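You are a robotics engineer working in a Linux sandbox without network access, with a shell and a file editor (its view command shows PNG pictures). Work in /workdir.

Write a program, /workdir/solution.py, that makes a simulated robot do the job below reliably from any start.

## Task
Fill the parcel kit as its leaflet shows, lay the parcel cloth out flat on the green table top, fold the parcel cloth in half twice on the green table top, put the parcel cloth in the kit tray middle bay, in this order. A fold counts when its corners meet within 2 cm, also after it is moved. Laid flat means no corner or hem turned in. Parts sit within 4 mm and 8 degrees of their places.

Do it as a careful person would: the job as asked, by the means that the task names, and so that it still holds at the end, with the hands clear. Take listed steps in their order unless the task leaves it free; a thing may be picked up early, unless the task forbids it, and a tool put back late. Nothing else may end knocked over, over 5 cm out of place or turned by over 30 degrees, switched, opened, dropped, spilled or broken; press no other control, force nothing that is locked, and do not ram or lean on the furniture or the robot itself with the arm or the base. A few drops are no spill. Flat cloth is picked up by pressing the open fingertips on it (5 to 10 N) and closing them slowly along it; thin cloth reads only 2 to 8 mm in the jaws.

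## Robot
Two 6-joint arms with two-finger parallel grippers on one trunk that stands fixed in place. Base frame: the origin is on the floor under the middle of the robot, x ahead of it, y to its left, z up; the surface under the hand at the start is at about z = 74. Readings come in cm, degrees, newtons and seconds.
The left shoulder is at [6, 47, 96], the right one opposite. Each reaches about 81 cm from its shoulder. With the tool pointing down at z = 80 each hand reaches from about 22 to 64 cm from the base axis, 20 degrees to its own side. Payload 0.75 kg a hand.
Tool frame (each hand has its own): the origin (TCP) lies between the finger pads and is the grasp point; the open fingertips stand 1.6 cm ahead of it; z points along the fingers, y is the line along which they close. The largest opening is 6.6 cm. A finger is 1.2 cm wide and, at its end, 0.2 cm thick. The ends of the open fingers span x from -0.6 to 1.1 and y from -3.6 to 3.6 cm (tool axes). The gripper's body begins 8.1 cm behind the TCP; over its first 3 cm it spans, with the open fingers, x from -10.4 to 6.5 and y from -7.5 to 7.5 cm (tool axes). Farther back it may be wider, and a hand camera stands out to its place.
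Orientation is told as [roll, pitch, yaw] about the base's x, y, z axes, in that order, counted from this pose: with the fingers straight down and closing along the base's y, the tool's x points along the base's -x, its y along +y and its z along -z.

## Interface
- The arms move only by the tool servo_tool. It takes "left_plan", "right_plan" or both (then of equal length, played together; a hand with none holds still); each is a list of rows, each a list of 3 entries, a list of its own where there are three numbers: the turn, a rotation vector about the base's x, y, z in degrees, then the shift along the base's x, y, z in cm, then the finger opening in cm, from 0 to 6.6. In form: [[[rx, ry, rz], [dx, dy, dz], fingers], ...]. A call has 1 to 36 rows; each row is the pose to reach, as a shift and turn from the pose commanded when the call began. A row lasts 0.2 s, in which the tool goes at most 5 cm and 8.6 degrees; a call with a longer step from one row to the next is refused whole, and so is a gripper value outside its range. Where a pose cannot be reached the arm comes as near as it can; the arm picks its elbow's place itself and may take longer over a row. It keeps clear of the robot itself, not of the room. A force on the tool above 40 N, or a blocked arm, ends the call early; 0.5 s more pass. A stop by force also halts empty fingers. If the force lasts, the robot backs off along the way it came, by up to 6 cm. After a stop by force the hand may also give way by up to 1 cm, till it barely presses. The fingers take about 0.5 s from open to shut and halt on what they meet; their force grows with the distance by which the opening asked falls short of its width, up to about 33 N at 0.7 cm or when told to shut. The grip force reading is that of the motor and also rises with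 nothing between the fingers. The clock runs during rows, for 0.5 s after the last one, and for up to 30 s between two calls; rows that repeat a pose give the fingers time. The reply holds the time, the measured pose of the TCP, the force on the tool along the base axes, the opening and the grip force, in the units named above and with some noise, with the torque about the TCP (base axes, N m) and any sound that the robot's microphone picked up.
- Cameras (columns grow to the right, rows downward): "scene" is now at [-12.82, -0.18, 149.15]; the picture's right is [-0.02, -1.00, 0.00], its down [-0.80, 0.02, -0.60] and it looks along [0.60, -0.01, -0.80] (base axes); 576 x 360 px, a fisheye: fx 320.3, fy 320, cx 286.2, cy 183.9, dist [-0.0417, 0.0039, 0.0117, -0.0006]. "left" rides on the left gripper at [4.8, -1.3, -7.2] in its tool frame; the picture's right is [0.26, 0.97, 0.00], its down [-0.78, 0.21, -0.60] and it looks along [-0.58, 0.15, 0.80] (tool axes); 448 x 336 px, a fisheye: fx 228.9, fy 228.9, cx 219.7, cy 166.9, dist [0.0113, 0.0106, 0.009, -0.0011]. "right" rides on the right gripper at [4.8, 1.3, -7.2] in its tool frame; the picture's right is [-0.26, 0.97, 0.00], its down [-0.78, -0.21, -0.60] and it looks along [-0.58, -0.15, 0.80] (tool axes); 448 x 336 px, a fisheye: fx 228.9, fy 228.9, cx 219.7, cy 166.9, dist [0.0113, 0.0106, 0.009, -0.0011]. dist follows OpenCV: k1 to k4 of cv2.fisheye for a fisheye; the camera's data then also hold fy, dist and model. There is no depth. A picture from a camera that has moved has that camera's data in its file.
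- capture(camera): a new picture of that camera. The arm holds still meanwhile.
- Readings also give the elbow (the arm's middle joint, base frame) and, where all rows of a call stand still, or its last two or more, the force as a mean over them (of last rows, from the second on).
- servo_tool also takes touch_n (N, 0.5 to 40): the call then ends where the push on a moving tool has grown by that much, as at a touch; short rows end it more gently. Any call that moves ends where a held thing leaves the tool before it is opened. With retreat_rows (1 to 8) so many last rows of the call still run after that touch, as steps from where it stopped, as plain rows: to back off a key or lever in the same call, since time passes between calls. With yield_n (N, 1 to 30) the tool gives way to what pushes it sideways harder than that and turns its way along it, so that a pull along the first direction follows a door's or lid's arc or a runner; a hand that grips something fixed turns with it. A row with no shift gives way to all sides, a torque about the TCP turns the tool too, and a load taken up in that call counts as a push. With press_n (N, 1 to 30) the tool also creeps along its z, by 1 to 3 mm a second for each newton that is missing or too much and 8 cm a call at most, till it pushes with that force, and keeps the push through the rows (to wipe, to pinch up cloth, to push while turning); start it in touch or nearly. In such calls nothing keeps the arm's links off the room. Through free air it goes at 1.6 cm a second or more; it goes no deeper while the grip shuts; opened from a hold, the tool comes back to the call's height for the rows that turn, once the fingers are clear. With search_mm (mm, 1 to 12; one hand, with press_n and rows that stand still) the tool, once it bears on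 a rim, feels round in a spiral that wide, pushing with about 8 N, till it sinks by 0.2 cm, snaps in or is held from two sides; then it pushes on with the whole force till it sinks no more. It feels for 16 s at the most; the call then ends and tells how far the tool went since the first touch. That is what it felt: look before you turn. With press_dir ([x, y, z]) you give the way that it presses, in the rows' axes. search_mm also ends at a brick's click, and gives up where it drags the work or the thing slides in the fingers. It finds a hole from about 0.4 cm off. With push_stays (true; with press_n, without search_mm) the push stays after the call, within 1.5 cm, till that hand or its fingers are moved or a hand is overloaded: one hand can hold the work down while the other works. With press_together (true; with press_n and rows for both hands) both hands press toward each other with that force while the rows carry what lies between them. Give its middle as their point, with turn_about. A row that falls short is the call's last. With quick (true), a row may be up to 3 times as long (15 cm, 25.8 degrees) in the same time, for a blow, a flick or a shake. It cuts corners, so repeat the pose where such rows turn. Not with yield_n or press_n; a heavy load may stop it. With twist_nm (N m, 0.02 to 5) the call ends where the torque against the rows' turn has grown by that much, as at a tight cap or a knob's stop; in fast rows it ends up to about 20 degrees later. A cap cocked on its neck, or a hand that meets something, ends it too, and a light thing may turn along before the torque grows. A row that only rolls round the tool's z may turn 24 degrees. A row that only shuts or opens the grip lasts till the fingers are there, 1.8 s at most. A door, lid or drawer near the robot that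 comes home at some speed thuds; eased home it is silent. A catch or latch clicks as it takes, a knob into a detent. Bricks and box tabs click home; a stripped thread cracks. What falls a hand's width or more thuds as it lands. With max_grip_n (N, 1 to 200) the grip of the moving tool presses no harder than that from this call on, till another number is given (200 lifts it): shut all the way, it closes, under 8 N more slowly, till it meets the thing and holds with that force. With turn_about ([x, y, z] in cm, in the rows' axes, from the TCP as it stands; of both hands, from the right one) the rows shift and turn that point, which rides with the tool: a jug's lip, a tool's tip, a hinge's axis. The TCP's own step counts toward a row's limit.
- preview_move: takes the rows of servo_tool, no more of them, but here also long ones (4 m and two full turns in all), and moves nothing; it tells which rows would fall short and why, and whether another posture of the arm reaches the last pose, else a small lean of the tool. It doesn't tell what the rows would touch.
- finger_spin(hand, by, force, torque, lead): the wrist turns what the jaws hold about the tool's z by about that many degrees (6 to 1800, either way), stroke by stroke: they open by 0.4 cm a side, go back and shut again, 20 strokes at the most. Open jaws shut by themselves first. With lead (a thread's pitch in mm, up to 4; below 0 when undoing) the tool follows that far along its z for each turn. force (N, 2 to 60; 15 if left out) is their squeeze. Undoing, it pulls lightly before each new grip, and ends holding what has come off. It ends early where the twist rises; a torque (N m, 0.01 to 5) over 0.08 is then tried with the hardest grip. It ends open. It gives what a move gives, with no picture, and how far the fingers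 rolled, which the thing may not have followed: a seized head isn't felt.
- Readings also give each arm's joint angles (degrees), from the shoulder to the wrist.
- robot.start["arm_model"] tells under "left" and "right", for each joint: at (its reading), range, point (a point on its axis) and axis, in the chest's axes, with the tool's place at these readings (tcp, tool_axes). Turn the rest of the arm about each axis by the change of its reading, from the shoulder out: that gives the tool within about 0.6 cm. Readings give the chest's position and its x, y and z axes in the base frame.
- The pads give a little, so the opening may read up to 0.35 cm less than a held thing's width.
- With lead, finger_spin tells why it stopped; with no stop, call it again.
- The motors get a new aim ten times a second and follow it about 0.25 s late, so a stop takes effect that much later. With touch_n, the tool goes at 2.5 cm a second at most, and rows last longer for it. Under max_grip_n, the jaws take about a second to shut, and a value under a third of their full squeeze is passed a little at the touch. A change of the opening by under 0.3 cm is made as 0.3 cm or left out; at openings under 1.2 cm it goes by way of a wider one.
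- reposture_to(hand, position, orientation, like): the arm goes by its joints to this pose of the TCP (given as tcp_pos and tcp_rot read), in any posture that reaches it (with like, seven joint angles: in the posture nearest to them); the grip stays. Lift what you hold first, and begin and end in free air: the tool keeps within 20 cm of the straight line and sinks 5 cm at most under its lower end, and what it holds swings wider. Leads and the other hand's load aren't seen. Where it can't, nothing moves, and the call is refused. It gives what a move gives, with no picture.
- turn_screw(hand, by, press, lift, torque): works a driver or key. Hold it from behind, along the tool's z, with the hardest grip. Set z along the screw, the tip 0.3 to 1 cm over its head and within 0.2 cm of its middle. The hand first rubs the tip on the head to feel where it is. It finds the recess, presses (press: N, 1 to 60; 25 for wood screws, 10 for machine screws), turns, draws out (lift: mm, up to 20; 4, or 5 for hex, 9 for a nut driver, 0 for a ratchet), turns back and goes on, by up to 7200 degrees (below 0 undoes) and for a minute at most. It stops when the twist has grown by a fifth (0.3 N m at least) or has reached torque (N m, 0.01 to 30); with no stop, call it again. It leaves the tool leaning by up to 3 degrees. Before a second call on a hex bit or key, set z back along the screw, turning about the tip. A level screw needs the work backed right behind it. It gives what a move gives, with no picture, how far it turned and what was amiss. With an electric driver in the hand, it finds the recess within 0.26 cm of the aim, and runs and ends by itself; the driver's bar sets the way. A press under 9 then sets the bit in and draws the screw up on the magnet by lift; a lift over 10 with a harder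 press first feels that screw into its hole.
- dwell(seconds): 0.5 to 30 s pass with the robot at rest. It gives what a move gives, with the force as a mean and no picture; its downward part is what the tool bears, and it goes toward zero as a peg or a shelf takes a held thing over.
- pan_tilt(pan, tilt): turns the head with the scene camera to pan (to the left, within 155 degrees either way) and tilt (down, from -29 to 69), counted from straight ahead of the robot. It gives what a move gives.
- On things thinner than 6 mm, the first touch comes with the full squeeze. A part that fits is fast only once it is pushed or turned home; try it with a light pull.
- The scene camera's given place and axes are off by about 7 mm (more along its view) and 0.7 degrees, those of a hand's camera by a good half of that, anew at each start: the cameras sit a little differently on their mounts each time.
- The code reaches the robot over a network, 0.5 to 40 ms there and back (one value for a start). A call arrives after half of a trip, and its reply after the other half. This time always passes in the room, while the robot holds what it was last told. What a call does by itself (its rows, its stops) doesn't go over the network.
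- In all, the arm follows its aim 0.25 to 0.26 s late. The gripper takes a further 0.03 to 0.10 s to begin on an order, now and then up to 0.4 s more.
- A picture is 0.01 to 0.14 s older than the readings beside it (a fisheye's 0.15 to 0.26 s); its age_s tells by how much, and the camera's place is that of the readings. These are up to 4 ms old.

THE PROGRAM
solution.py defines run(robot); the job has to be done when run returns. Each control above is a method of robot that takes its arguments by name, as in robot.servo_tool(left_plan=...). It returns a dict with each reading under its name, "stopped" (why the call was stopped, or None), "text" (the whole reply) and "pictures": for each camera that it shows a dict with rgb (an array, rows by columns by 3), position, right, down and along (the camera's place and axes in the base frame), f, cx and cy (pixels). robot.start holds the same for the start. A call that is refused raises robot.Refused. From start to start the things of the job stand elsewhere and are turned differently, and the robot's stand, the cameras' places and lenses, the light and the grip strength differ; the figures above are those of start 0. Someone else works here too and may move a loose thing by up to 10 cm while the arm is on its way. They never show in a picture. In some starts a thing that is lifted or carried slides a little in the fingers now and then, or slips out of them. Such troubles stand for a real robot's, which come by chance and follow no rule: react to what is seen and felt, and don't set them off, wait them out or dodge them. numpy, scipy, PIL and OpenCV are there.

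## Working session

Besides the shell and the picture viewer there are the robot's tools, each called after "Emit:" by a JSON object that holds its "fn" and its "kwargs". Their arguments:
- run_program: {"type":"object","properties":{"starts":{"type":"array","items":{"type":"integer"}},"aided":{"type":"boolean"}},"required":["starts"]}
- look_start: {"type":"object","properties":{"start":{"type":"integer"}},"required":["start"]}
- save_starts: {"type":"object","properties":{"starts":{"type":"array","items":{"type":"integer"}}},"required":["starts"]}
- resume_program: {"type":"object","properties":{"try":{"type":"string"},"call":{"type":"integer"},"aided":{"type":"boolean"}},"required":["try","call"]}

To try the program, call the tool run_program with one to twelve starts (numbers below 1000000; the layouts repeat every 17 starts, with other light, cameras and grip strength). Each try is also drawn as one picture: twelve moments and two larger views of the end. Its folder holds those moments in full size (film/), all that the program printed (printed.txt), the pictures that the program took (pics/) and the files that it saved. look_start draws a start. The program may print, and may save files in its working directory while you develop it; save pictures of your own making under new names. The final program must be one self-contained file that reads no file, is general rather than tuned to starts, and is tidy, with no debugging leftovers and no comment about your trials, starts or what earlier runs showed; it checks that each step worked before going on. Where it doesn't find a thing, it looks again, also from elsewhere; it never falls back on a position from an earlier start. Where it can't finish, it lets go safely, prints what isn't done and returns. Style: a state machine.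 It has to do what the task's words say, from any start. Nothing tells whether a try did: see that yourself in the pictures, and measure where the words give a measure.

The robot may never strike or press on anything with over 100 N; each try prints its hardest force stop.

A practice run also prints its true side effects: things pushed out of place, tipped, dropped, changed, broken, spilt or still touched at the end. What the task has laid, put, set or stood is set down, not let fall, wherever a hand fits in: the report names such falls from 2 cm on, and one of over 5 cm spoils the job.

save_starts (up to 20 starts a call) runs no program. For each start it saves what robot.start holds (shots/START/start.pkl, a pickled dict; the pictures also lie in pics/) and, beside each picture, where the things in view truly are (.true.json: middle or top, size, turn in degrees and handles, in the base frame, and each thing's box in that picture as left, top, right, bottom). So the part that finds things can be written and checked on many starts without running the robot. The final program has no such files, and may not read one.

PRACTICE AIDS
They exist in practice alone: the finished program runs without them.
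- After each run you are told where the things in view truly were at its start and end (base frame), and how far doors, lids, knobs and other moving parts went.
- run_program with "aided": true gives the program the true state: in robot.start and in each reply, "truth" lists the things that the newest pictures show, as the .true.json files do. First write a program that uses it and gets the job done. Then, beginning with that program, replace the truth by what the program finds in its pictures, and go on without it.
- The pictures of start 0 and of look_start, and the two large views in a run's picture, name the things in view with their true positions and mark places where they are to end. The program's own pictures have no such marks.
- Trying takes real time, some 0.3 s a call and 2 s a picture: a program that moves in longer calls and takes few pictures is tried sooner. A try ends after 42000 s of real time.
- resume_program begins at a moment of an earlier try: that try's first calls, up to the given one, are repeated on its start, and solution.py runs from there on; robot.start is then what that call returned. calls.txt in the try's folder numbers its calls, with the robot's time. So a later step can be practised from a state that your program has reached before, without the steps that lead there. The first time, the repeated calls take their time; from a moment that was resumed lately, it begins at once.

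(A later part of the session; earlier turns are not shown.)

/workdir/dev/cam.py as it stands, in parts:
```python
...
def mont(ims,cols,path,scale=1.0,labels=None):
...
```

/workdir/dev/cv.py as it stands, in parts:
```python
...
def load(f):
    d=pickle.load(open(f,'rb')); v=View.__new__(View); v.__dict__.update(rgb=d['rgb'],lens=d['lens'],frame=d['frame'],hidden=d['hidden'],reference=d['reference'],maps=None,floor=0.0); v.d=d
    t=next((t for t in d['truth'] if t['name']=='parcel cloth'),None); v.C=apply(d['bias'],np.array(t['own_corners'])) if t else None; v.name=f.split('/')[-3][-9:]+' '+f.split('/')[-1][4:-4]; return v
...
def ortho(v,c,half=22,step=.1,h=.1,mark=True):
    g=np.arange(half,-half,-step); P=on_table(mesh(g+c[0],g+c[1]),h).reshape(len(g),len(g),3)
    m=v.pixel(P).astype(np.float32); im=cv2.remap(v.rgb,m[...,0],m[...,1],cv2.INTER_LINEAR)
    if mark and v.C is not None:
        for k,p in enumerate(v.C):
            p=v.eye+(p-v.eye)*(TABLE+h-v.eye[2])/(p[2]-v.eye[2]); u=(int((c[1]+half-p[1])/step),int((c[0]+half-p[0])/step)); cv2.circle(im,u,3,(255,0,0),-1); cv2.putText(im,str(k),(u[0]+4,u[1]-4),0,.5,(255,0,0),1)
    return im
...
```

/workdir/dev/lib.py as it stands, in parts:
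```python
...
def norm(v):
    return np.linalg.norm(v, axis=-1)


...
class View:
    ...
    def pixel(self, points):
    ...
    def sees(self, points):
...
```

```bash
cd /workdir; cat dev/ck.py | head -50; cat dev/rounds.py; python3 dev/rounds.py 016 "[51,52,53,55,56,57,58,59,60,62]" | cut -c1-220
```

```text
# load a checkpoint offline: job=load('009_start15',36)
import sys,pickle,json,glob,time; sys.path.insert(0,'/workdir/dev')
import dbg; dbg.QUIET[0]=True
import lib; from lib import *
from PIL import Image
from cam import mont
class R:
    class Refused(Exception): pass
def load(run,n):
    fs=sorted(glob.glob(f'/workdir/runs/{run}/keep/ck*.pkl')); f=[f for f in fs if int(f[-8:-4])<=n][-1]
    return dbg.restore(f,R(),vars(lib))[0]
def shot(job,run,name):
    """the program's picture pics/NAME as a view"""
    p=json.load(open(f'/workdir/runs/{run}/pics/{name}.json')); p['rgb']=np.array(Image.open(f'/workdir/runs/{run}/pics/{name}.png').convert('RGB')); return p
def view_at(run,n,width=6.6,job=None):
    d=f'/workdir/runs/{run}'; caps=[int(l.split()[0]) for l in open(d+'/calls.txt') if ' capture' in l]
    pics=[f.split('/')[-1][:-4] for f in sorted(glob.glob(d+'/pics/*.png')) if '/000_' not in f]
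    job=job or load(run,n-1); name=pics[caps.index(n)]; p=shot(job,run,name)
    if 'scene' in name: return job,View(p,job.rig.calibration.scene if job.rig.calibration else camera_pose(p),job.rig.reference)
    a=getattr(job.rig,name[4:]); m0=job.rig.calibration.mounts[job.rig.arms.index(a)]
    st=pickle.load(open(f'/workdir/shots/{int(run.split("start")[1])}/start.pkl','rb')); a0=Arm(a.name,st)
    off=pos(camera_pose(st['pictures'][a.name]))-pos(a0.fk(a0.q)@m0)
    a.q=a.ik(shifted(camera_pose(p),-off)@inv(m0))[0]
    v=View(p,a.tcp@a.mount,job.rig.reference); v.arm=a; v.hide_fingers(a.tcp,width); return job,v
# table of spread rounds: rounds.py run starts
import sys,re,numpy as np
def nums(s): return [float(x) for x in re.findall(r'-?\d+\.?\d*',s)]
for s in eval(sys.argv[2]):
    C=None;row='';print('==',s)
    try: lines=open(f'/workdir/runs/{sys.argv[1]}_start{s}/log.txt').read().split('\n')
    except: continue
    for l in lines:
        if '] ' not in l: continue
        n=l[1:].split()[0]; b=l.split('] ',1)[1]
        if b.startswith('TRUE look'):
            C=np.array(nums(b)[:12]).reshape(4,3); d=lambda i,j: np.linalg.norm(C[i]-C[j])
            print(row,'-> [%s] open %.2f  03 %.0f 12 %.0f 01 %.0f 32 %.0f z %s'%(n,nums(b)[12],d(0,3),d(1,2),d(0,1),d(3,2),' '.join('%.1f'%(z-74.1) for z in C[:,2])),'minx %.1f'%C[:,0].min()); row=''
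        elif b.startswith('pair'):
            v=nums(b); pair=''
            for k in (3,7):
                p=np.array(v[k:k+2]); dd=np.linalg.norm(C[:,:2]-p,axis=1); pair+=' c%d@%.1f/%02.0f'%(dd.argmin(),dd.min(),100*v[k+3])
        elif b.startswith('gone'): row+=pair if 'pair' in dir() else ''; pair=''
        elif b.startswith('lifted'): row+=' w'+'/'.join('%.2f'%w for w in nums(b)[2::2])
        elif b.startswith('lay '): v=nums(b); row+=' span %.1f s%+d len %.0f'%(v[0],v[1],v[3])
        elif b.startswith('fetch'): row+=' FETCH'
        elif b.startswith('fold plan'): row+=' FOLD'
        elif b.startswith('RETRY') and C is not None: row+=' !'+b[6:50]
== 51
 -> [337] open 0.33  03 25 12 18 01 12 32 22 z 0.1 0.0 0.0 0.0 minx 35.4
 c0@0.2/41 c3@0.2/52 w0.26/0.18 span 36.8 s+1 len 26 -> [380] open 0.83  03 41 12 40 01 18 32 30 z 0.8 0.0 0.0 0.1 minx 17.7
 c1@1.9/18 c2@0.8/33 w0.19/0.22 span 37.7 s-1 len 26 -> [416] open 0.96  03 41 12 39 01 26 32 29 z 0.7 0.0 0.5 0.1 minx 18.4
 c1@2.5/11 c2@0.2/53 w0.16/0.24 span 39.8 s-1 len 26 -> [451] open 0.98  03 40 12 39 01 27 32 29 z 0.7 0.0 1.0 0.1 minx 18.9
 c0@1.0/33 c3@0.3/26 w0.19/0.19 span 36.1 s+1 len 26 -> [484] open 0.96  03 38 12 40 01 27 32 29 z 1.2 0.0 0.6 0.0 minx 21.0
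 c1@1.5/02 c2@0.1/53 w0.00/0.22 w0.21 span 36.1 s-1 len 26 -> [528] open 0.98  03 41 12 40 01 28 32 29 z 0.6 0.0 0.7 0.5 minx 18.6
 FOLD w0.22/0.22 -> [585] open 0.51  03 41 12 38 01 1 32 4 z 0.5 1.6 2.7 0.1 minx 21.2
 FETCH c1@13.7/78 c3@13.4/47 w0.22 -> [604] open 0.17  03 17 12 17 01 5 32 4 z 0.0 0.9 0.2 0.0 minx 26.3
 c3@12.8/15 c0@2.6/24 w0.35/0.24 span 13.1 s+1 len 22 !the hands cannot carry the cloth that way -> [630] open 0.20  03 7 12 13 01 6 32 8 z 0.0 0.1 0.6 0.0 minx 31.0
 c1@10.6/13 c2@6.1/11 w0.24/0.22 span 17.4 s+1 len 22 !a move was stopped: the arm fell short -> [660] open 0.25  03 26 12 12 01 6 32 11 z 0.0 0.0 0.0 0.1 minx 31.0
== 52
 -> [352] open 0.29  03 14 12 14 01 13 32 22 z 0.0 0.0 0.0 0.0 minx 40.6
 c0@5.6/05 c3@0.2/53 w0.26/0.18 span 35.3 s+1 len 26 -> [398] open 0.87  03 39 12 40 01 22 32 30 z -7.0 0.0 0.0 -0.4 minx 19.8
 c0@3.5/24 c3@2.2/38 w0.26/0.22 span 39.5 s+1 len 26 -> [433] open 0.83  03 39 12 39 01 14 32 28 z 0.0 0.0 0.0 -0.1 minx 21.3
 c1@1.6/08 c2@0.2/64 w0.22/0.22 span 35.8 s-1 len 26 -> [464] open 0.98  03 41 12 41 01 28 32 30 z 0.7 0.0 0.5 0.0 minx 22.6
 c0@0.3/40 c3@0.2/59 w0.22/0.18 span 34.9 s+1 len 26 -> [492] open 0.95  03 39 12 40 01 24 32 29 z 0.8 0.9 0.6 0.0 minx 23.5
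 c0@0.2/35 c3@1.3/12 w0.18/0.30 span 36.0 s+1 len 26 -> [523] open 0.97  03 39 12 41 01 27 32 30 z 0.5 0.0 0.9 0.1 minx 22.8
 FETCH c1@1.6/04 c2@0.6/52 w0.22 -> [543] open 0.21  03 3 12 10 01 15 32 4 z 0.0 0.0 0.4 1.6 minx 32.4
== 53
 -> [338] open 0.31  03 19 12 16 01 15 32 19 z 0.0 0.0 0.0 0.2 minx 37.6
 c0@0.5/07 c3@0.2/73 w0.30/0.00 w0.23 span 20.9 s+1 len 25 -> [386] open 0.57  03 26 12 20 01 25 32 29 z 0.6 0.3 0.0 0.0 minx 17.0
 c1@5.8/30 c2@0.1/49 w0.25/0.20 span 21.3 s-1 len 30 -> [418] open 0.55  03 21 12 20 01 25 32 27 z 0.6 0.1 1.0 0.0 minx 20.6
 c3@0.2/46 c2@1.0/16 w0.20/0.23 span 25.3 s+1 len 27 -> [457] open 0.75  03 17 12 35 01 29 32 29 z 0.0 0.4 0.1 0.0 minx 15.4
 c0@11.7/22 c1@2.9/03 w0.33/0.28 span 29.8 s-1 len 27 -> [496] open 0.69  03 12 12 33 01 28 32 21 z 0.1 0.5 0.2 0.5 minx 14.4
 c0@11.5/11 c1@4.2/06 w0.40/0.33 span 24.1 s-1 len 33 !a move was stopped: the arm fell short -> [523] open 0.28  03 8 12 8 01 23 32 17 z 1.3 0.0 0.0 0.0 minx 25.8
 FETCH c3@4.4/15 c2@4.9/08 w0.25 -> [542] open 0.14  03 5 12 6 01 3 32 7 z 1.3 2.0 0.8 0.0 minx 35.5
== 55
 -> [302] open 0.32  03 17 12 18 01 12 32 24 z 0.0 0.0 0.0 0.1 minx 43.6
 FETCH w0.87 -> [321] open 0.43  03 25 12 24 01 9 32 28 z 0.2 0.0 0.0 0.1 minx 26.1
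 c1@4.3/27 c3@0.2/61 w0.94/0.00 w0.27 span 41.5 s+1 len 23 -> [374] open 0.56  03 36 12 32 01 25 32 25 z 0.0 0.0 0.0 0.0 minx 23.3
 !no free way for the right arm -> [389] open 0.56  03 36 12 32 01 25 32 25 z 0.0 0.0 0.0 0.0 minx 23.3
 c1@4.9/40 c2@0.2/40 w0.26/0.25 span 29.3 s-1 len 22 -> [427] open 0.65  03 29 12 33 01 19 32 29 z 0.0 1.9 0.0 0.0 minx 20.9
 c3@0.9/42 c2@0.5/48 w0.20/0.22 span 25.0 s+1 len 34 -> [466] open 0.79  03 32 12 36 01 27 32 29 z 1.4 1.5 0.0 0.0 minx 21.7
== 56
 -> [362] open 0.27  03 16 12 17 01 12 32 20 z 0.0 1.7 0.0 0.0 minx 37.4
 c0@5.8/03 c3@0.3/73 w0.29/0.23 span 35.5 s+1 len 26 -> [410] open 0.64  03 32 12 34 01 14 32 30 z 0.5 0.0 0.0 0.0 minx 15.9
 c1@10.5/13 c2@0.5/61 w0.20/0.23 span 23.2 s-1 len 31 -> [446] open 0.67  03 27 12 24 01 18 32 30 z 3.6 0.0 0.3 0.0 minx 18.1
 c1@10.6/23 c2@0.1/43 w0.32/0.20 span 21.8 s-1 len 31 -> [481] open 0.66  03 25 12 25 01 15 32 29 z 0.1 0.5 0.3 0.0 minx 18.4
 c0@1.8/23 c3@0.2/30 w0.23/0.26 span 20.9 s+1 len 26 -> [516] open 0.65  03 19 12 28 01 19 32 29 z 0.0 0.3 0.6 0.0 minx 20.2
 c0@9.2/11 c3@1.4/24 w0.20/0.09 w0.20 span 18.9 s+1 len 22 -> [561] open 0.59  03 18 12 26 01 17 32 19 z 0.0 0.3 0.0 0.0 minx 22.8
 FETCH c1@3.1/15 c2@4.6/31 w0.23 -> [580] open 0.23  03 9 12 3 01 14 32 6 z 0.0 0.0 1.9 0.4 minx 26.7
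== 57
 -> [326] open 0.30  03 17 12 13 01 13 32 24 z 0.0 0.1 0.0 0.0 minx 40.7
 c0@4.9/04 c3@0.2/60 w0.19/0.22 span 24.5 s+1 len 24 -> [360] open 0.60  03 30 12 20 01 17 32 27 z 0.0 3.5 0.0 0.1 minx 24.1
 c3@0.1/18 c2@0.2/64 w0.22/0.22 span 27.5 s+1 len 32 -> [396] open 0.74  03 28 12 27 01 21 32 29 z 0.0 0.0 0.0 0.0 minx 21.4
 c3@0.4/39 c2@0.5/56 w0.24/0.24 !a move was stopped: the arm fell short -> [421] open 0.36  03 7 12 21 01 26 32 24 z 0.0 0.0 0.0 0.0 minx 26.8
 c0@6.6/46 c1@0.2/45 w0.46/0.19 span 22.6 s-1 len 22 -> [458] open 0.42  03 6 12 33 01 22 32 18 z 0.1 0.9 -0.1 0.0 minx 20.2
 c0@8.3/38 c1@0.6/38 w0.36/0.24 span 29.3 s-1 len 25 -> [494] open 0.49  03 10 12 36 01 27 32 22 z 0.0 0.0 1.1 0.0 minx 21.6
 FETCH c3@12.6/04 c1@0.2/54 w0.24 -> [514] open 0.21  03 21 12 20 01 1 32 11 z 0.0 0.2 0.0 0.0 minx 29.5
== 58
 -> [381] open 0.32  03 21 12 16 01 12 32 20 z 0.0 0.3 0.0 0.0 minx 37.7
 c0@0.2/13 c3@0.3/36 w0.36/0.22 span 22.9 s+1 len 24 -> [414] open 0.62  03 28 12 32 01 20 32 30 z 0.0 0.0 0.0 0.1 minx 20.1
 c3@0.1/47 c2@0.2/62 w0.17/0.22 span 26.3 s+1 len 32 -> [446] open 0.86  03 27 12 35 01 29 32 29 z 0.0 0.0 0.3 0.0 minx 20.1
 c2@0.2/53 c1@2.9/44 w0.31/0.41 span 36.0 s+1 len 26 -> [476] open 0.77  03 32 12 38 01 24 32 22 z 0.0 2.5 2.1 0.0 minx 24.0
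 c3@0.3/38 c0@3.1/30 w0.20/0.24 span 31.6 s-1 len 28 -> [506] open 0.91  03 37 12 37 01 24 32 29 z 0.0 0.0 0.1 0.1 minx 22.3
 c2@1.5/31 c1@2.9/49 w0.24/0.17 span 33.8 s+1 len 26 -> [535] open 0.85  03 39 12 38 01 20 32 28 z 0.0 0.0 0.1 0.0 minx 23.4
 FETCH c2@0.6/15 c1@2.8/18 w0.27 -> [554] open 0.27  03 13 12 13 01 13 32 17 z 1.4 0.0 0.0 0.0 minx 27.1
== 59
 -> [304] open 0.34  03 19 12 18 01 12 32 20 z 0.0 0.2 0.0 0.0 minx 41.0
 c0@0.1/32 c3@0.0/33 w0.35/0.00 w0.23 span 36.3 s+1 len 26 !a move was stopped: stopped in row 2 (left h -> [364] open 0.96  03 40 12 42 01 29 32 29 z 0.5 0.0 0.0 0.8 minx 20.3
 c1@0.2/63 c2@0.1/74 w0.00/0.23 w0.20 span 38.2 s-1 len 26 -> [406] open 0.92  03 41 12 41 01 25 32 29 z 0.0 0.0 0.6 0.0 minx 21.2
 c1@0.3/33 c2@0.1/39 w0.20/0.23 span 37.0 s-1 len 26 -> [439] open 0.98  03 41 12 41 01 29 32 29 z 0.4 0.0 0.5 0.0 minx 21.1
 c1@0.3/74 c2@0.3/41 w0.20/0.23 span 37.2 s-1 len 26 -> [475] open 0.98  03 41 12 40 01 28 32 29 z 0.4 2.3 0.5 0.0 minx 20.8
 c0@0.5/71 c3@0.4/36 w0.23/0.23 span 36.9 s+1 len 26 -> [508] open 0.98  03 38 12 41 01 29 32 29 z 0.6 1.4 0.4 0.0 minx 21.8
 FETCH c1@0.8/08 c2@0.1/52 w0.23 -> [528] open 0.19  03 15 12 4 01 18 32 4 z 0.4 0.0 3.3 2.3 minx 24.3
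== 60
 -> [319] open 0.28  03 16 12 13 01 12 32 20 z 0.0 0.0 0.0 0.0 minx 39.9
 c0@5.8/03 c2@1.8/60 w0.31/0.25 span 42.4 s-1 len 23 -> [359] open 0.56  03 37 12 41 01 19 32 25 z 0.7 0.7 0.3 0.2 minx 27.6
 c0@5.1/18 c3@0.1/51 w0.38/0.22 span 32.5 s+1 len 26 -> [393] open 0.87  03 34 12 39 01 21 32 29 z 0.0 0.0 0.0 1.0 minx 21.7
 c0@3.8/18 c3@0.8/28 w0.68/0.23 span 35.8 s+1 len 26 -> [428] open 0.91  03 36 12 40 01 20 32 29 z 0.0 0.0 0.0 0.0 minx 22.1
 c3@0.3/43 c2@0.2/68 w0.07/0.22 w0.00 w0.00 w0.00 !a pinch caught no cloth -> [484] open 0.87  03 35 12 38 01 20 32 28 z 0.0 0.0 2.1 0.1 minx 23.9
 c3@0.1/28 c2@1.8/84 w0.95/0.22 span 23.2 s+1 len 34 -> [521] open 0.71  03 33 12 30 01 25 32 28 z 0.0 0.0 1.2 0.2 minx 19.2
 FETCH c3@1.1/47 c2@2.6/29 w0.23 -> [540] open 0.20  03 11 12 11 01 12 32 10 z 0.0 1.1 0.0 0.1 minx 26.0
== 62
 -> [334] open 0.31  03 20 12 13 01 14 32 24 z 0.0 0.0 0.0 0.0 minx 36.1
 c0@5.5/31 c2@0.1/81 w0.21/0.23 span 20.5 s-1 len 27 !a move was stopped: the arm fell short -> [362] open 0.31  03 22 12 24 01 14 32 6 z 0.0 0.0 3.2 0.0 minx 25.3
 c1@0.2/57 c3@5.7/08 w0.16/0.37 span 38.5 s-1 len 26 -> [397] open 0.48  03 34 12 30 01 13 32 8 z 0.4 0.0 0.2 0.1 minx 27.4
 c0@0.4/68 c2@0.7/14 w0.25/0.28 span 42.4 s+1 len 23 -> [432] open 0.58  03 40 12 36 01 25 32 27 z 0.2 0.2 0.0 0.0 minx 18.6
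 c1@3.7/01 c2@0.1/38 w0.00/0.23 w0.21 span 33.5 s+1 len 26 -> [473] open 0.80  03 41 12 39 01 19 32 28 z 0.0 0.2 0.0 0.0 minx 18.7
 c0@0.3/44 c3@0.4/48 w0.25/0.21 span 36.8 s-1 len 26 -> [501] open 0.89  03 38 12 38 01 27 32 22 z 0.0 1.7 0.5 0.0 minx 21.5
 FETCH c0@0.6/58 c3@1.4/07 w0.23 -> [520] open 0.21  03 2 12 9 01 15 32 6 z 0.0 0.0 0.5 2.1 minx 26.0
```

```bash
cd /workdir; cat dev/cv.py | head -40; cat dev/tops.py; ls runs/016_start59/keep | sed -n '/view04[0-4]/p' | tr '\n' ' '; grep "TRUE look" runs/016_start59/log.txt runs/016_start51/log.txt runs/016_start52/log.txt | cut -c1-260
```

```text
# helpers to look at kept cloth views offline
import sys,glob,pickle; sys.path.insert(0,'/workdir/dev')
import dbg; dbg.ECHO[0]=True
from lib import *
from cam import mont
def load(f):
    d=pickle.load(open(f,'rb')); v=View.__new__(View); v.__dict__.update(rgb=d['rgb'],lens=d['lens'],frame=d['frame'],hidden=d['hidden'],reference=d['reference'],maps=None,floor=0.0); v.d=d
    t=next((t for t in d['truth'] if t['name']=='parcel cloth'),None); v.C=apply(d['bias'],np.array(t['own_corners'])) if t else None; v.name=f.split('/')[-3][-9:]+' '+f.split('/')[-1][4:-4]; return v
def views(run,pat): return [load(f) for f in sorted(glob.glob(f'/workdir/runs/{run}/keep/view*_{pat}.pkl'))]
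def ortho(v,c,half=22,step=.1,h=.1,mark=True):
    g=np.arange(half,-half,-step); P=on_table(mesh(g+c[0],g+c[1]),h).reshape(len(g),len(g),3)
    m=v.pixel(P).astype(np.float32); im=cv2.remap(v.rgb,m[...,0],m[...,1],cv2.INTER_LINEAR)
    if mark and v.C is not None:
        for k,p in enumerate(v.C):
            p=v.eye+(p-v.eye)*(TABLE+h-v.eye[2])/(p[2]-v.eye[2]); u=(int((c[1]+half-p[1])/step),int((c[0]+half-p[0])/step)); cv2.circle(im,u,3,(255,0,0),-1); cv2.putText(im,str(k),(u[0]+4,u[1]-4),0,.5,(255,0,0),1)
    return im
def masked(vs,leaf):
    for v in vs:
        for p in LEAFLET.pieces(): v.hide(apply(leaf,p),2)
        for p in TRAY.pieces(): v.hide(apply(v.d['tray'],p),2)
    return vs
def show(o,vs,c,H=27,marks=()):
    st=H/195; g=np.arange(H,-H,-st); P=on_table(mesh(g+c[0],g+c[1]),.15).reshape(len(g),len(g),3); acc=0;w=0
    for v in vs:
        k=v.sees(P)*(1/norm(P-v.eye))**8; acc=acc+k[...,None]*ortho(v,c,H,st,.15,False); w=w+k
    im=np.ascontiguousarray(np.uint8(acc/(w[...,None]+1e-40))[:390,:390]); U=lambda p:(int(round((c[1]+H-p[1])/st)),int(round((c[0]+H-p[0])/st)))
    for p,s in zip(o.rim,o.sure): cv2.circle(im,U(p),0,(0,0,255) if s else (255,0,255))
    if getattr(vs[0],'C',None) is not None:
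        for p in vs[0].C: cv2.circle(im,U(p),3,(255,0,0),-1)
    for k in o.corners()[:6]:
        cv2.line(im,U(k.point),U(k.point+2.3*turn(2,k.inward)[:,0]),(0,255,255),1); cv2.putText(im,'%d'%(100*k.score),U(k.point+(1,0,0)),0,.45,(255,255,0),1)
    for p in marks: cv2.drawMarker(im,U(p),(255,255,255),0,8)
    return im
# usage: tops.py run starts scale [max]  -> rows of top views
import sys,glob; sys.path.insert(0,'/workdir/dev')
from cam import *
run,starts,scale=sys.argv[1],eval(sys.argv[2]),float(sys.argv[3]); n=int(sys.argv[4]) if len(sys.argv)>4 else 6
ims=[];names=[]
for s in starts:
    fs=sorted(glob.glob(f'/workdir/runs/{run}_start{s}/dbg/*_top.jpg'))[:n]
    for k in range(n):
        ims.append(np.array(Image.open(fs[k]).convert('RGB')) if k<len(fs) else np.zeros((390,390,3),np.uint8)); names.append('%d %s'%(s,fs[k].split('/')[-1][:4]) if k<len(fs) else '')
mont(ims,n,'/workdir/pics/a.png',scale,names)
view0400_v-scene.pkl view0402_v-left.pkl view0403_v-scene.pkl view0405_v-right.pkl view0406_v-scene.pkl view0408_v-left.pkl view0409_v-right.pkl view0415_pinched-left.pkl view0416_pinched-right.pkl view0422_landing-left.pkl view0423_landing-right.pkl view0424_landing-scene.pkl view0431_v-left.pkl view0432_v-right.pkl view0433_v-scene.pkl view0435_v-left.pkl view0436_v-scene.pkl view0438_v-left.pkl view0439_v-scene.pkl view0441_v-left.pkl view0442_v-right.pkl view0449_pinched-left.pkl runs/016_start59/log.txt:[304 571] TRUE look ((41.04 0.23 74.10) (51.92 5.17 74.30) (64.82 -8.03 74.10) (47.08 -17.56 74.10)) open 0.34 top 80.40 d01 11.9 d32 20.1 d03 18.8 d12 18.5 max 25.2
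runs/016_start59/log.txt:[364 671] TRUE look ((20.87 29.03 74.60) (49.78 29.40 74.10) (49.16 -12.19 74.10) (20.28 -10.86 74.90)) open 0.96 top 75.10 d01 28.9 d32 28.9 d03 39.9 d12 41.6 max 50.0
runs/016_start59/log.txt:[406 737] TRUE look ((26.99 30.34 74.10) (52.18 29.47 74.10) (50.47 -11.61 74.70) (21.18 -10.47 74.10)) open 0.92 top 77.00 d01 25.2 d32 29.3 d03 41.2 d12 41.1 max 50.6
runs/016_start59/log.txt:[439 792] TRUE look ((21.11 31.33 74.50) (50.12 31.70 74.10) (50.81 -8.92 74.60) (21.59 -9.98 74.10)) open 0.98 top 75.10 d01 29.0 d32 29.2 d03 41.3 d12 40.6 max 50.5
runs/016_start59/log.txt:[475 849] TRUE look ((25.02 31.97 74.50) (52.97 28.25 76.40) (50.07 -11.41 74.60) (20.80 -9.07 74.10)) open 0.98 top 76.40 d01 28.3 d32 29.4 d03 41.3 d12 39.8 max 50.1
runs/016_start59/log.txt:[508 908] TRUE look ((21.80 30.92 74.70) (50.50 30.69 75.50) (50.99 -10.02 74.50) (22.33 -7.39 74.10)) open 0.98 top 75.50 d01 28.7 d32 28.8 d03 38.3 d12 40.7 max 50.3
runs/016_start59/log.txt:[528 960] TRUE look ((24.27 1.98 74.50) (37.90 -9.52 74.10) (36.72 -8.41 77.40) (33.40 -9.26 76.40)) open 0.19 top 79.30 d01 17.8 d32 3.6 d03 14.6 d12 3.7 max 17.8
runs/016_start51/log.txt:[337 653] TRUE look ((35.38 17.91 74.20) (46.60 14.78 74.10) (60.87 4.38 74.10) (41.84 -6.05 74.10)) open 0.33 top 79.10 d01 11.6 d32 21.7 d03 24.8 d12 17.7 max 28.9
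runs/016_start51/log.txt:[380 725] TRUE look ((18.81 28.30 74.90) (36.61 29.02 74.10) (47.17 -9.31 74.10) (17.68 -12.21 74.20)) open 0.83 top 76.90 d01 17.8 d32 29.6 d03 40.5 d12 39.8 max 47.1
runs/016_start51/log.txt:[416 793] TRUE look ((22.39 32.02 74.80) (48.12 27.19 74.10) (47.58 -11.91 74.60) (18.36 -8.41 74.20)) open 0.96 top 75.80 d01 26.2 d32 29.4 d03 40.6 d12 39.1 max 50.6
runs/016_start51/log.txt:[451 861] TRUE look ((19.88 33.11 74.80) (47.10 30.29 74.10) (47.86 -8.81 75.10) (18.95 -7.30 74.20)) open 0.98 top 75.20 d01 27.4 d32 29.0 d03 40.4 d12 39.1 max 50.4
runs/016_start51/log.txt:[484 926] TRUE look ((21.01 28.81 75.30) (48.02 27.79 74.10) (49.88 -11.89 74.70) (20.97 -9.59 74.10)) open 0.96 top 75.60 d01 27.1 d32 29.0 d03 38.4 d12 39.7 max 49.9
runs/016_start51/log.txt:[528 1002] TRUE look ((20.89 31.51 74.70) (48.71 29.00 74.10) (47.88 -11.21 74.80) (18.56 -9.10 74.60)) open 0.98 top 75.40 d01 27.9 d32 29.4 d03 40.7 d12 40.2 max 50.5
runs/016_start51/log.txt:[585 1086] TRUE look ((28.11 28.16 74.60) (28.22 27.86 75.70) (21.17 -9.39 76.80) (23.28 -12.17 74.20)) open 0.51 top 76.80 d01 1.1 d32 4.4 d03 40.6 d12 37.9 max 40.6
runs/016_start51/log.txt:[604 1134] TRUE look ((30.44 -6.22 74.10) (26.33 -3.45 75.00) (43.62 -2.44 74.30) (44.99 1.67 74.10)) open 0.17 top 80.60 d01 5.0 d32 4.3 d03 16.6 d12 17.3 max 19.4
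runs/016_start51/log.txt:[630 1196] TRUE look ((37.03 11.12 74.10) (31.04 9.78 74.20) (33.82 -3.10 74.70) (36.97 4.32 74.10)) open 0.20 top 80.50 d01 6.1 d32 8.1 d03 6.8 d12 13.2 max 14.6
runs/016_start51/log.txt:[660 1264] TRUE look ((31.99 16.39 74.10) (31.03 10.88 74.10) (34.51 -0.40 74.10) (43.65 -6.84 74.20)) open 0.25 top 79.40 d01 5.6 d32 11.2 d03 26.0 d12 11.8 max 26.0
runs/016_start52/log.txt:[352 671] TRUE look ((40.56 -4.89 74.10) (53.75 -3.85 74.10) (66.12 -11.13 74.10) (44.89 -18.14 74.10)) open 0.29 top 79.20 d01 13.2 d32 22.4 d03 13.9 d12 14.4 max 26.3
runs/016_start52/log.txt:[398 742] TRUE look ((19.83 27.81 67.10) (39.79 32.21 74.10) (49.58 -6.39 74.10) (20.22 -10.49 73.70)) open 0.87 top 75.00 d01 21.6 d32 29.6 d03 38.9 d12 39.8 max 47.0
runs/016_start52/log.txt:[433 798] TRUE look ((27.94 26.99 74.10) (40.79 31.52 74.10) (48.98 -7.10 74.10) (21.32 -11.18 74.00)) open 0.83 top 75.70 d01 13.6 d32 28.0 d03 38.7 d12 39.5 max 46.9
runs/016_start52/log.txt:[464 852] TRUE look ((25.30 31.16 74.80) (52.81 29.74 74.10) (52.12 -11.07 74.60) (22.61 -9.57 74.10)) open 0.98 top 75.30 d01 27.6 d32 29.6 d03 40.8 d12 40.8 max 50.0
runs/016_start52/log.txt:[492 905] TRUE look ((23.51 29.65 74.90) (47.52 29.09 75.00) (54.12 -10.75 74.70) (25.01 -9.44 74.10)) open 0.95 top 75.90 d01 24.0 d32 29.2 d03 39.1 d12 40.4 max 50.7
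runs/016_start52/log.txt:[523 963] TRUE look ((23.35 26.14 74.60) (49.93 27.71 74.10) (52.45 -13.27 75.00) (22.84 -12.76 74.20)) open 0.97 top 75.40 d01 26.6 d32 29.6 d03 38.9 d12 41.1 max 49.0
runs/016_start52/log.txt:[543 1019] TRUE look ((32.41 -10.07 74.10) (39.08 3.60 74.10) (32.86 -4.46 74.50) (33.09 -7.96 75.70)) open 0.21 top 79.10 d01 15.2 d32 3.7 d03 2.7 d12 10.2 max 15.2
```

```bash
cd /workdir; cat > dev/zoom.py <<'E'
# zoom.py : ortho close-ups of the four true corners: list of (run, lo, hi)
import sys; sys.path.insert(0,'/workdir/dev')
from cv import *
ims=[];names=[]
for run,lo,hi in eval(sys.argv[1]):
    vs=[v for v in (load(f) for f in sorted(glob.glob(f'/workdir/runs/{run}/keep/view*_v-*.pkl')) if lo<=int(f.split('view')[-1][:4])<=hi)]
    for k in range(4):
        C=vs[0].C[k]; v=min(vs,key=lambda v:norm(v.eye-C)+1000*(not v.sees(C[None])[0]))
        ims.append(ortho(v,C,6,.04)); names.append('%s c%d z%.1f d%.0f'%(v.name[-14:],k,C[2]-74.1,norm(v.eye-C)))
mont(ims,4,'/workdir/pics/a.png',1.0,names)
E
python3 dev/zoom.py "[('016_start59',431,442),('016_start51',443,455),('016_start52',456,467)]"
```

```text
(no output)
```

View /workdir/pics/a.png

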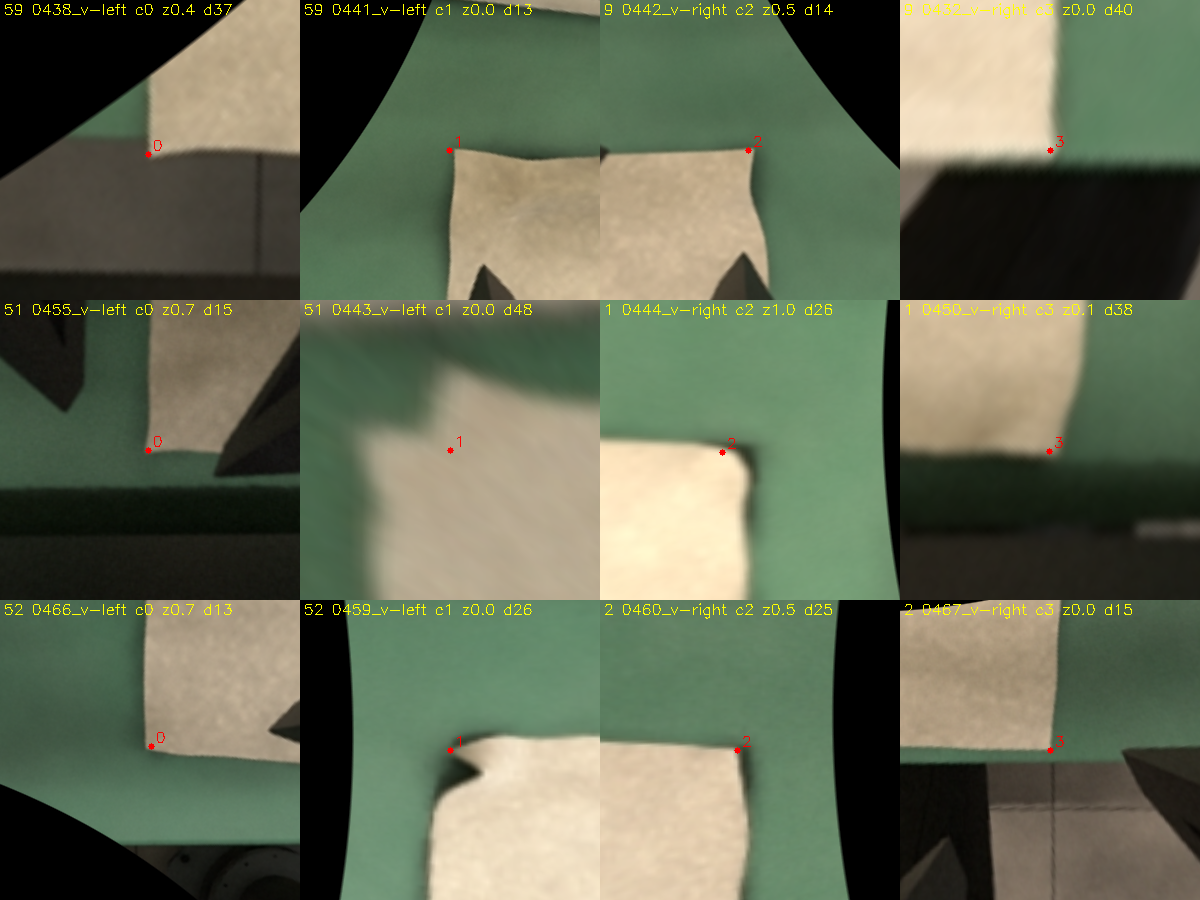

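```bash
cd /workdir; python3 dev/tops.py 016 "[51,52,56,60]" 0.72 5
```

```text
(no output)
```

View /workdir/pics/a.png

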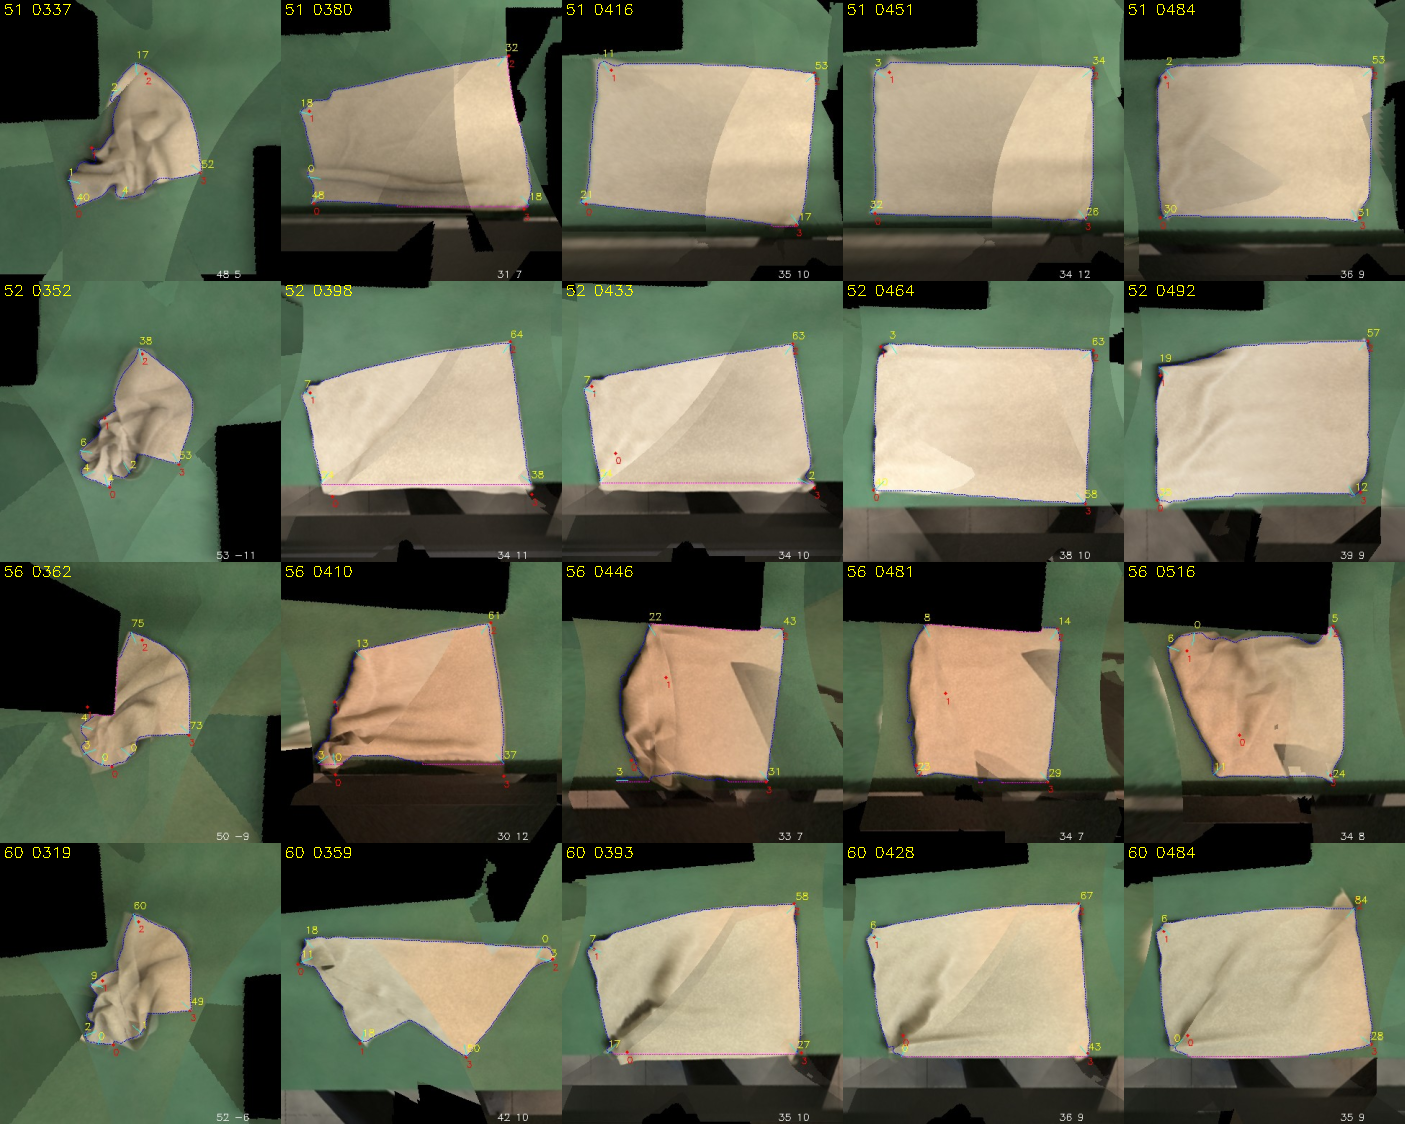

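```bash
cd /workdir; cat > dev/zoom1.py <<'E'
# closest raw views of one true corner
import sys; sys.path.insert(0,'/workdir/dev')
from cv import *
ims=[];names=[]
k=int(sys.argv[2])
for run in eval(sys.argv[1]):
    out=[]
    for f in sorted(glob.glob(f'/workdir/runs/{run}/keep/view*_v-[lr]*.pkl')):
        v=load(f)
        if v.C is not None and norm(v.eye-v.C[k])<22 and v.C[k][2]<77:
            u=v.pixel(v.C[k][None])[0]
            if 30<u[0]<418 and 30<u[1]<306: out.append((v,u))
    for v,u in out[:4]:
        M=np.float32([[2.4,0,150-2.4*u[0]],[0,2.4,150-2.4*u[1]]]); im=cv2.warpAffine(v.rgb,M,(300,300),flags=cv2.INTER_CUBIC); cv2.circle(im,(150,150),2,(255,0,0),-1)
        ims.append(im); names.append('%s %s'%(run[-2:],v.name[-12:]))
mont(ims,4,'/workdir/pics/a.png',1.0,names)
E
python3 dev/zoom1.py "['016_start51','016_start52','016_start58','016_start62']" 1
```

```text
(no output)
```

View /workdir/pics/a.png

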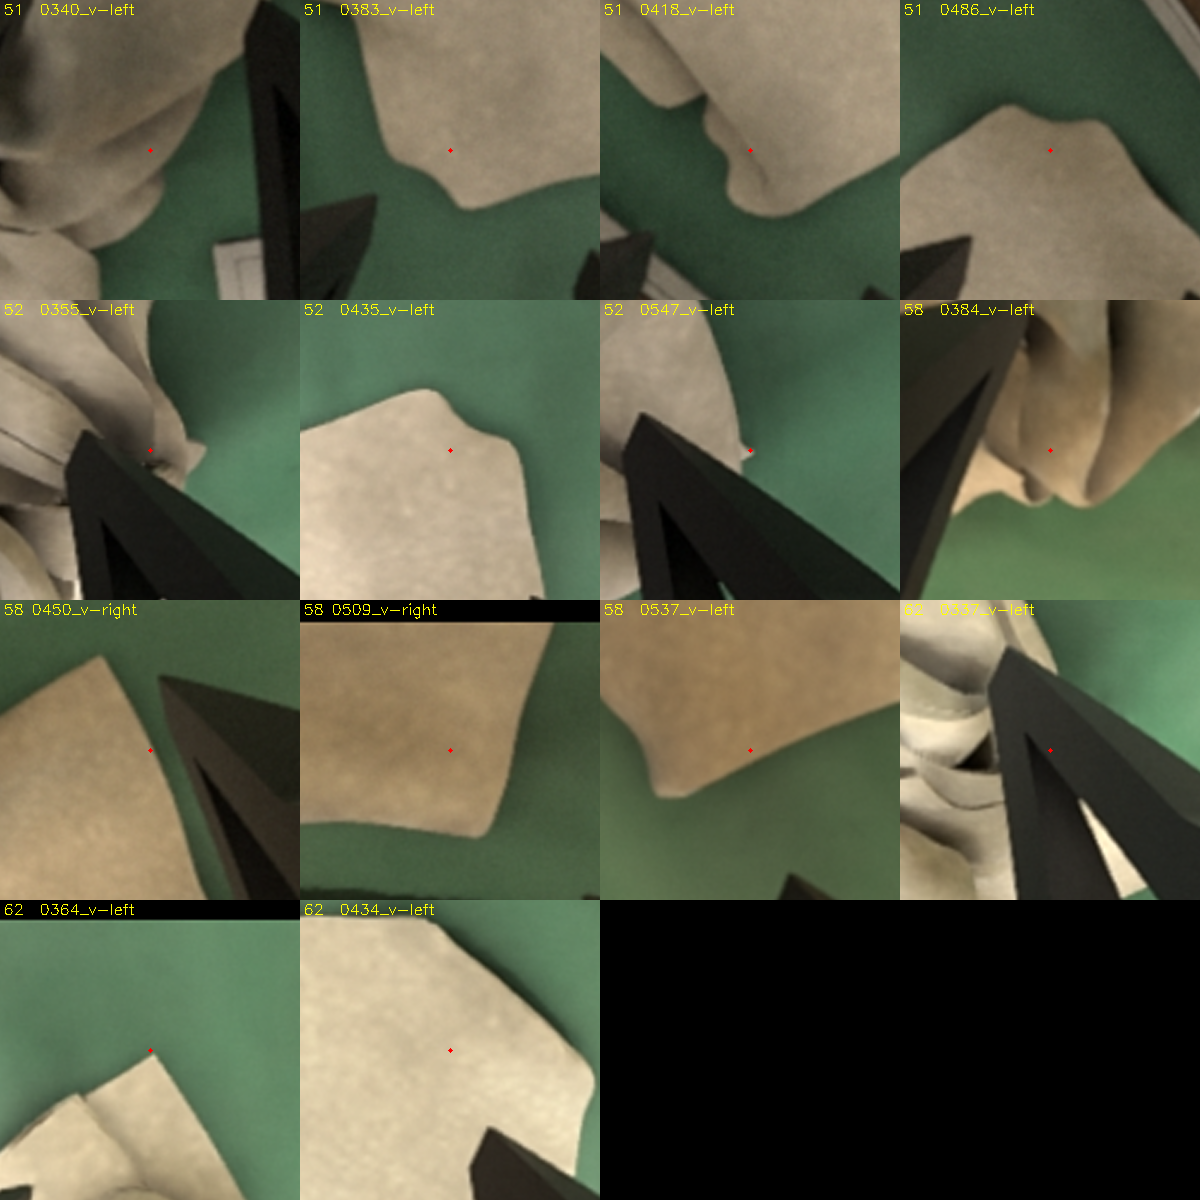

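```bash
cd /workdir; for i in $(seq 1 56); do if [ -s dev/s3.out ]; then break; fi; sleep 10; done; cat dev/s3.out; sed -n 1,60p dev/e2.py
```

```text
start 0 True 5 1.8
start 2 True 5 1.8
# cloth physics experiment (aided): quick clearing, then lay, fold, fold, stow by the true corners
import os,glob,json,pickle
SEED=int(os.getcwd().split('start')[-1].split('_')[0]) if 'start' in os.getcwd() else 0
ORDER=[0,1,2,3,5,6,8,13,15,4,10,16]
IDX=ORDER.index(SEED) if SEED in ORDER else 0
V=dict(rel=IDX%2,f1=IDX%5,f2=IDX%3,st=IDX//2%2)
def tc(): return next((t for t in dbg.STATE['truth'] if t['name']=='parcel cloth'),None)
def corners(job): return apply(job.bias,np.array(tc()['own_corners']))
def shot(job,name,*arms):
    rig=job.rig
    for a in arms or (None,):
        v=rig.picture(a); snap(name+'_'+(a.name if a else 'scene'),v.rgb)
        keep('view%04d_%s'%(dbg.STATE['n'],name),dict(rgb=v.rgb,lens=v.lens,frame=v.frame,hidden=v.hidden,reference=v.reference,arm=a and a.name,truth=dbg.STATE['truth'],tcps=[b.tcp for b in rig.arms],bias=job.bias,tray=job.finder.tray.T,leaflet=job.finder.leaflet.T))
    if tc():
        C=corners(job); d=lambda i,j:norm(C[i]-C[j])
        log('SHOT',name,C.round(1).tolist(),'open',tc()['lies_open'],'top',tc()['top_z'],'d01 %.1f d32 %.1f d03 %.1f d12 %.1f'%(d(0,1),d(3,2),d(0,3),d(1,2)),'w',rig.left.width,rig.right.width,'tips',*[apply(a.tcp,PAD).round(1) for a in arms])
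def look(job,name,mid=None):
    rig=job.rig; L,R=rig.arms
    mid=corners(job).mean(0) if mid is None else mid
    for a in rig.arms: a.grip=OPEN
    g={a:rig.viewpoint(a,on_table(mid[:2]+(0,s*5)),33,range(-s*90-30,-s*90+31,15),(-25,-35,-15,-45)) for a,s in ((L,1),(R,-1))}
    g={a:T for a,T in g.items() if T is not None}
    if len(g)==2 and apart(L.balls(g[L],OPEN),R.balls(g[R],OPEN))<3: g.pop(L)
    rig.go_all(g); shot(job,name,*g); shot(job,name)
def clear(job):
    rig,f,kit=job.rig,job.finder,job.kit; L,R=rig.arms
    th=json.load(open(f'/workdir/shots/{SEED%17}/pics/000_scene.true.json'))['things']
    A,B=[],[]
    for t in f.parts:
        c=[x['centre'] for x in th if t.T is not None and x['name']==t.shape.name and norm(np.array(x['centre'])-t.middle)<2.2]
        if c: A.append(c[0][:2]);B.append(t.middle[:2])
    A,B=np.array(A),np.array(B); a,b=A-A.mean(0),B-B.mean(0)
    Rz=turn(2,np.degrees(np.arctan2((a[:,0]*b[:,1]-a[:,1]*b[:,0]).sum(),(a*b).sum())))
    job.bias=pose(np.r_[B.mean(0)-Rz[:2,:2]@A.mean(0),0],Rz); log('bias',job.bias,len(A),np.abs(apply(job.bias,on_table(A))[:,:2]-B).max())
    job.yc=yc=8
    todo=[t for t in [f.black,f.pink]+f.parts if t.T is not None and t.middle[0]<61 and abs(t.middle[1]-yc)<(42 if isinstance(t.shape,Block) else 32)]
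    dump={L:pose((25,84,92),tool(60)),R:pose((25,-92,92),tool(-60))}
    for _ in range(14):
        if not todo: break
        jobs={}
        for arm in (L,R):
            for t in sorted(todo,key=lambda t:norm(t.middle-arm.shoulder)):
                w=kit.picks(arm,t) if all(t is not o for o,_ in jobs.values()) else None
                if w and all(apart(arm.balls(w[0][1],OPEN),o.balls(T,OPEN))>6 for o,(_,T) in jobs.items()): jobs[arm]=(t,w[0][1]); break
        if not jobs: break
        try:
            for a,(t,T) in jobs.items(): a.grip=wide(t.shape); todo.remove(t)
            rig.go_all({a:backed(T,6) for a,(t,T) in jobs.items()})
            rig.glide({a:[T] for a,(t,T) in jobs.items()},2.5); rig.fingers({a:0 for a in jobs})
            log('clear',[(t.shape.name,a.width) for a,(t,T) in jobs.items()])
            for a,(t,T) in jobs.items(): t.T=None
            rig.glide({a:[shifted(T,17*Z)] for a,(t,T) in jobs.items()},4)
            rig.go_all({a:dump[a] for a in jobs}); rig.fingers({a:OPEN for a in jobs})
        except Retry as e:
            log('RETRY',e); rig.fingers({a:OPEN for a in rig.arms}); [rig.rise(a) for a in rig.arms]
    rig.park(L,R); shot(job,'heap'); f.find_heap()
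    for t in dbg.STATE['truth']:
        if 'leaflet' in t['name']:
            T=job.bias@pose(on_table(t['centre']),turn(2,t['yaw']+90))@pose((-9.65,0,0)); log('leaflet',f.leaflet.T,'true',T); f.leaflet.T=T
    f.front=f.tray.T[0,3]-17
```

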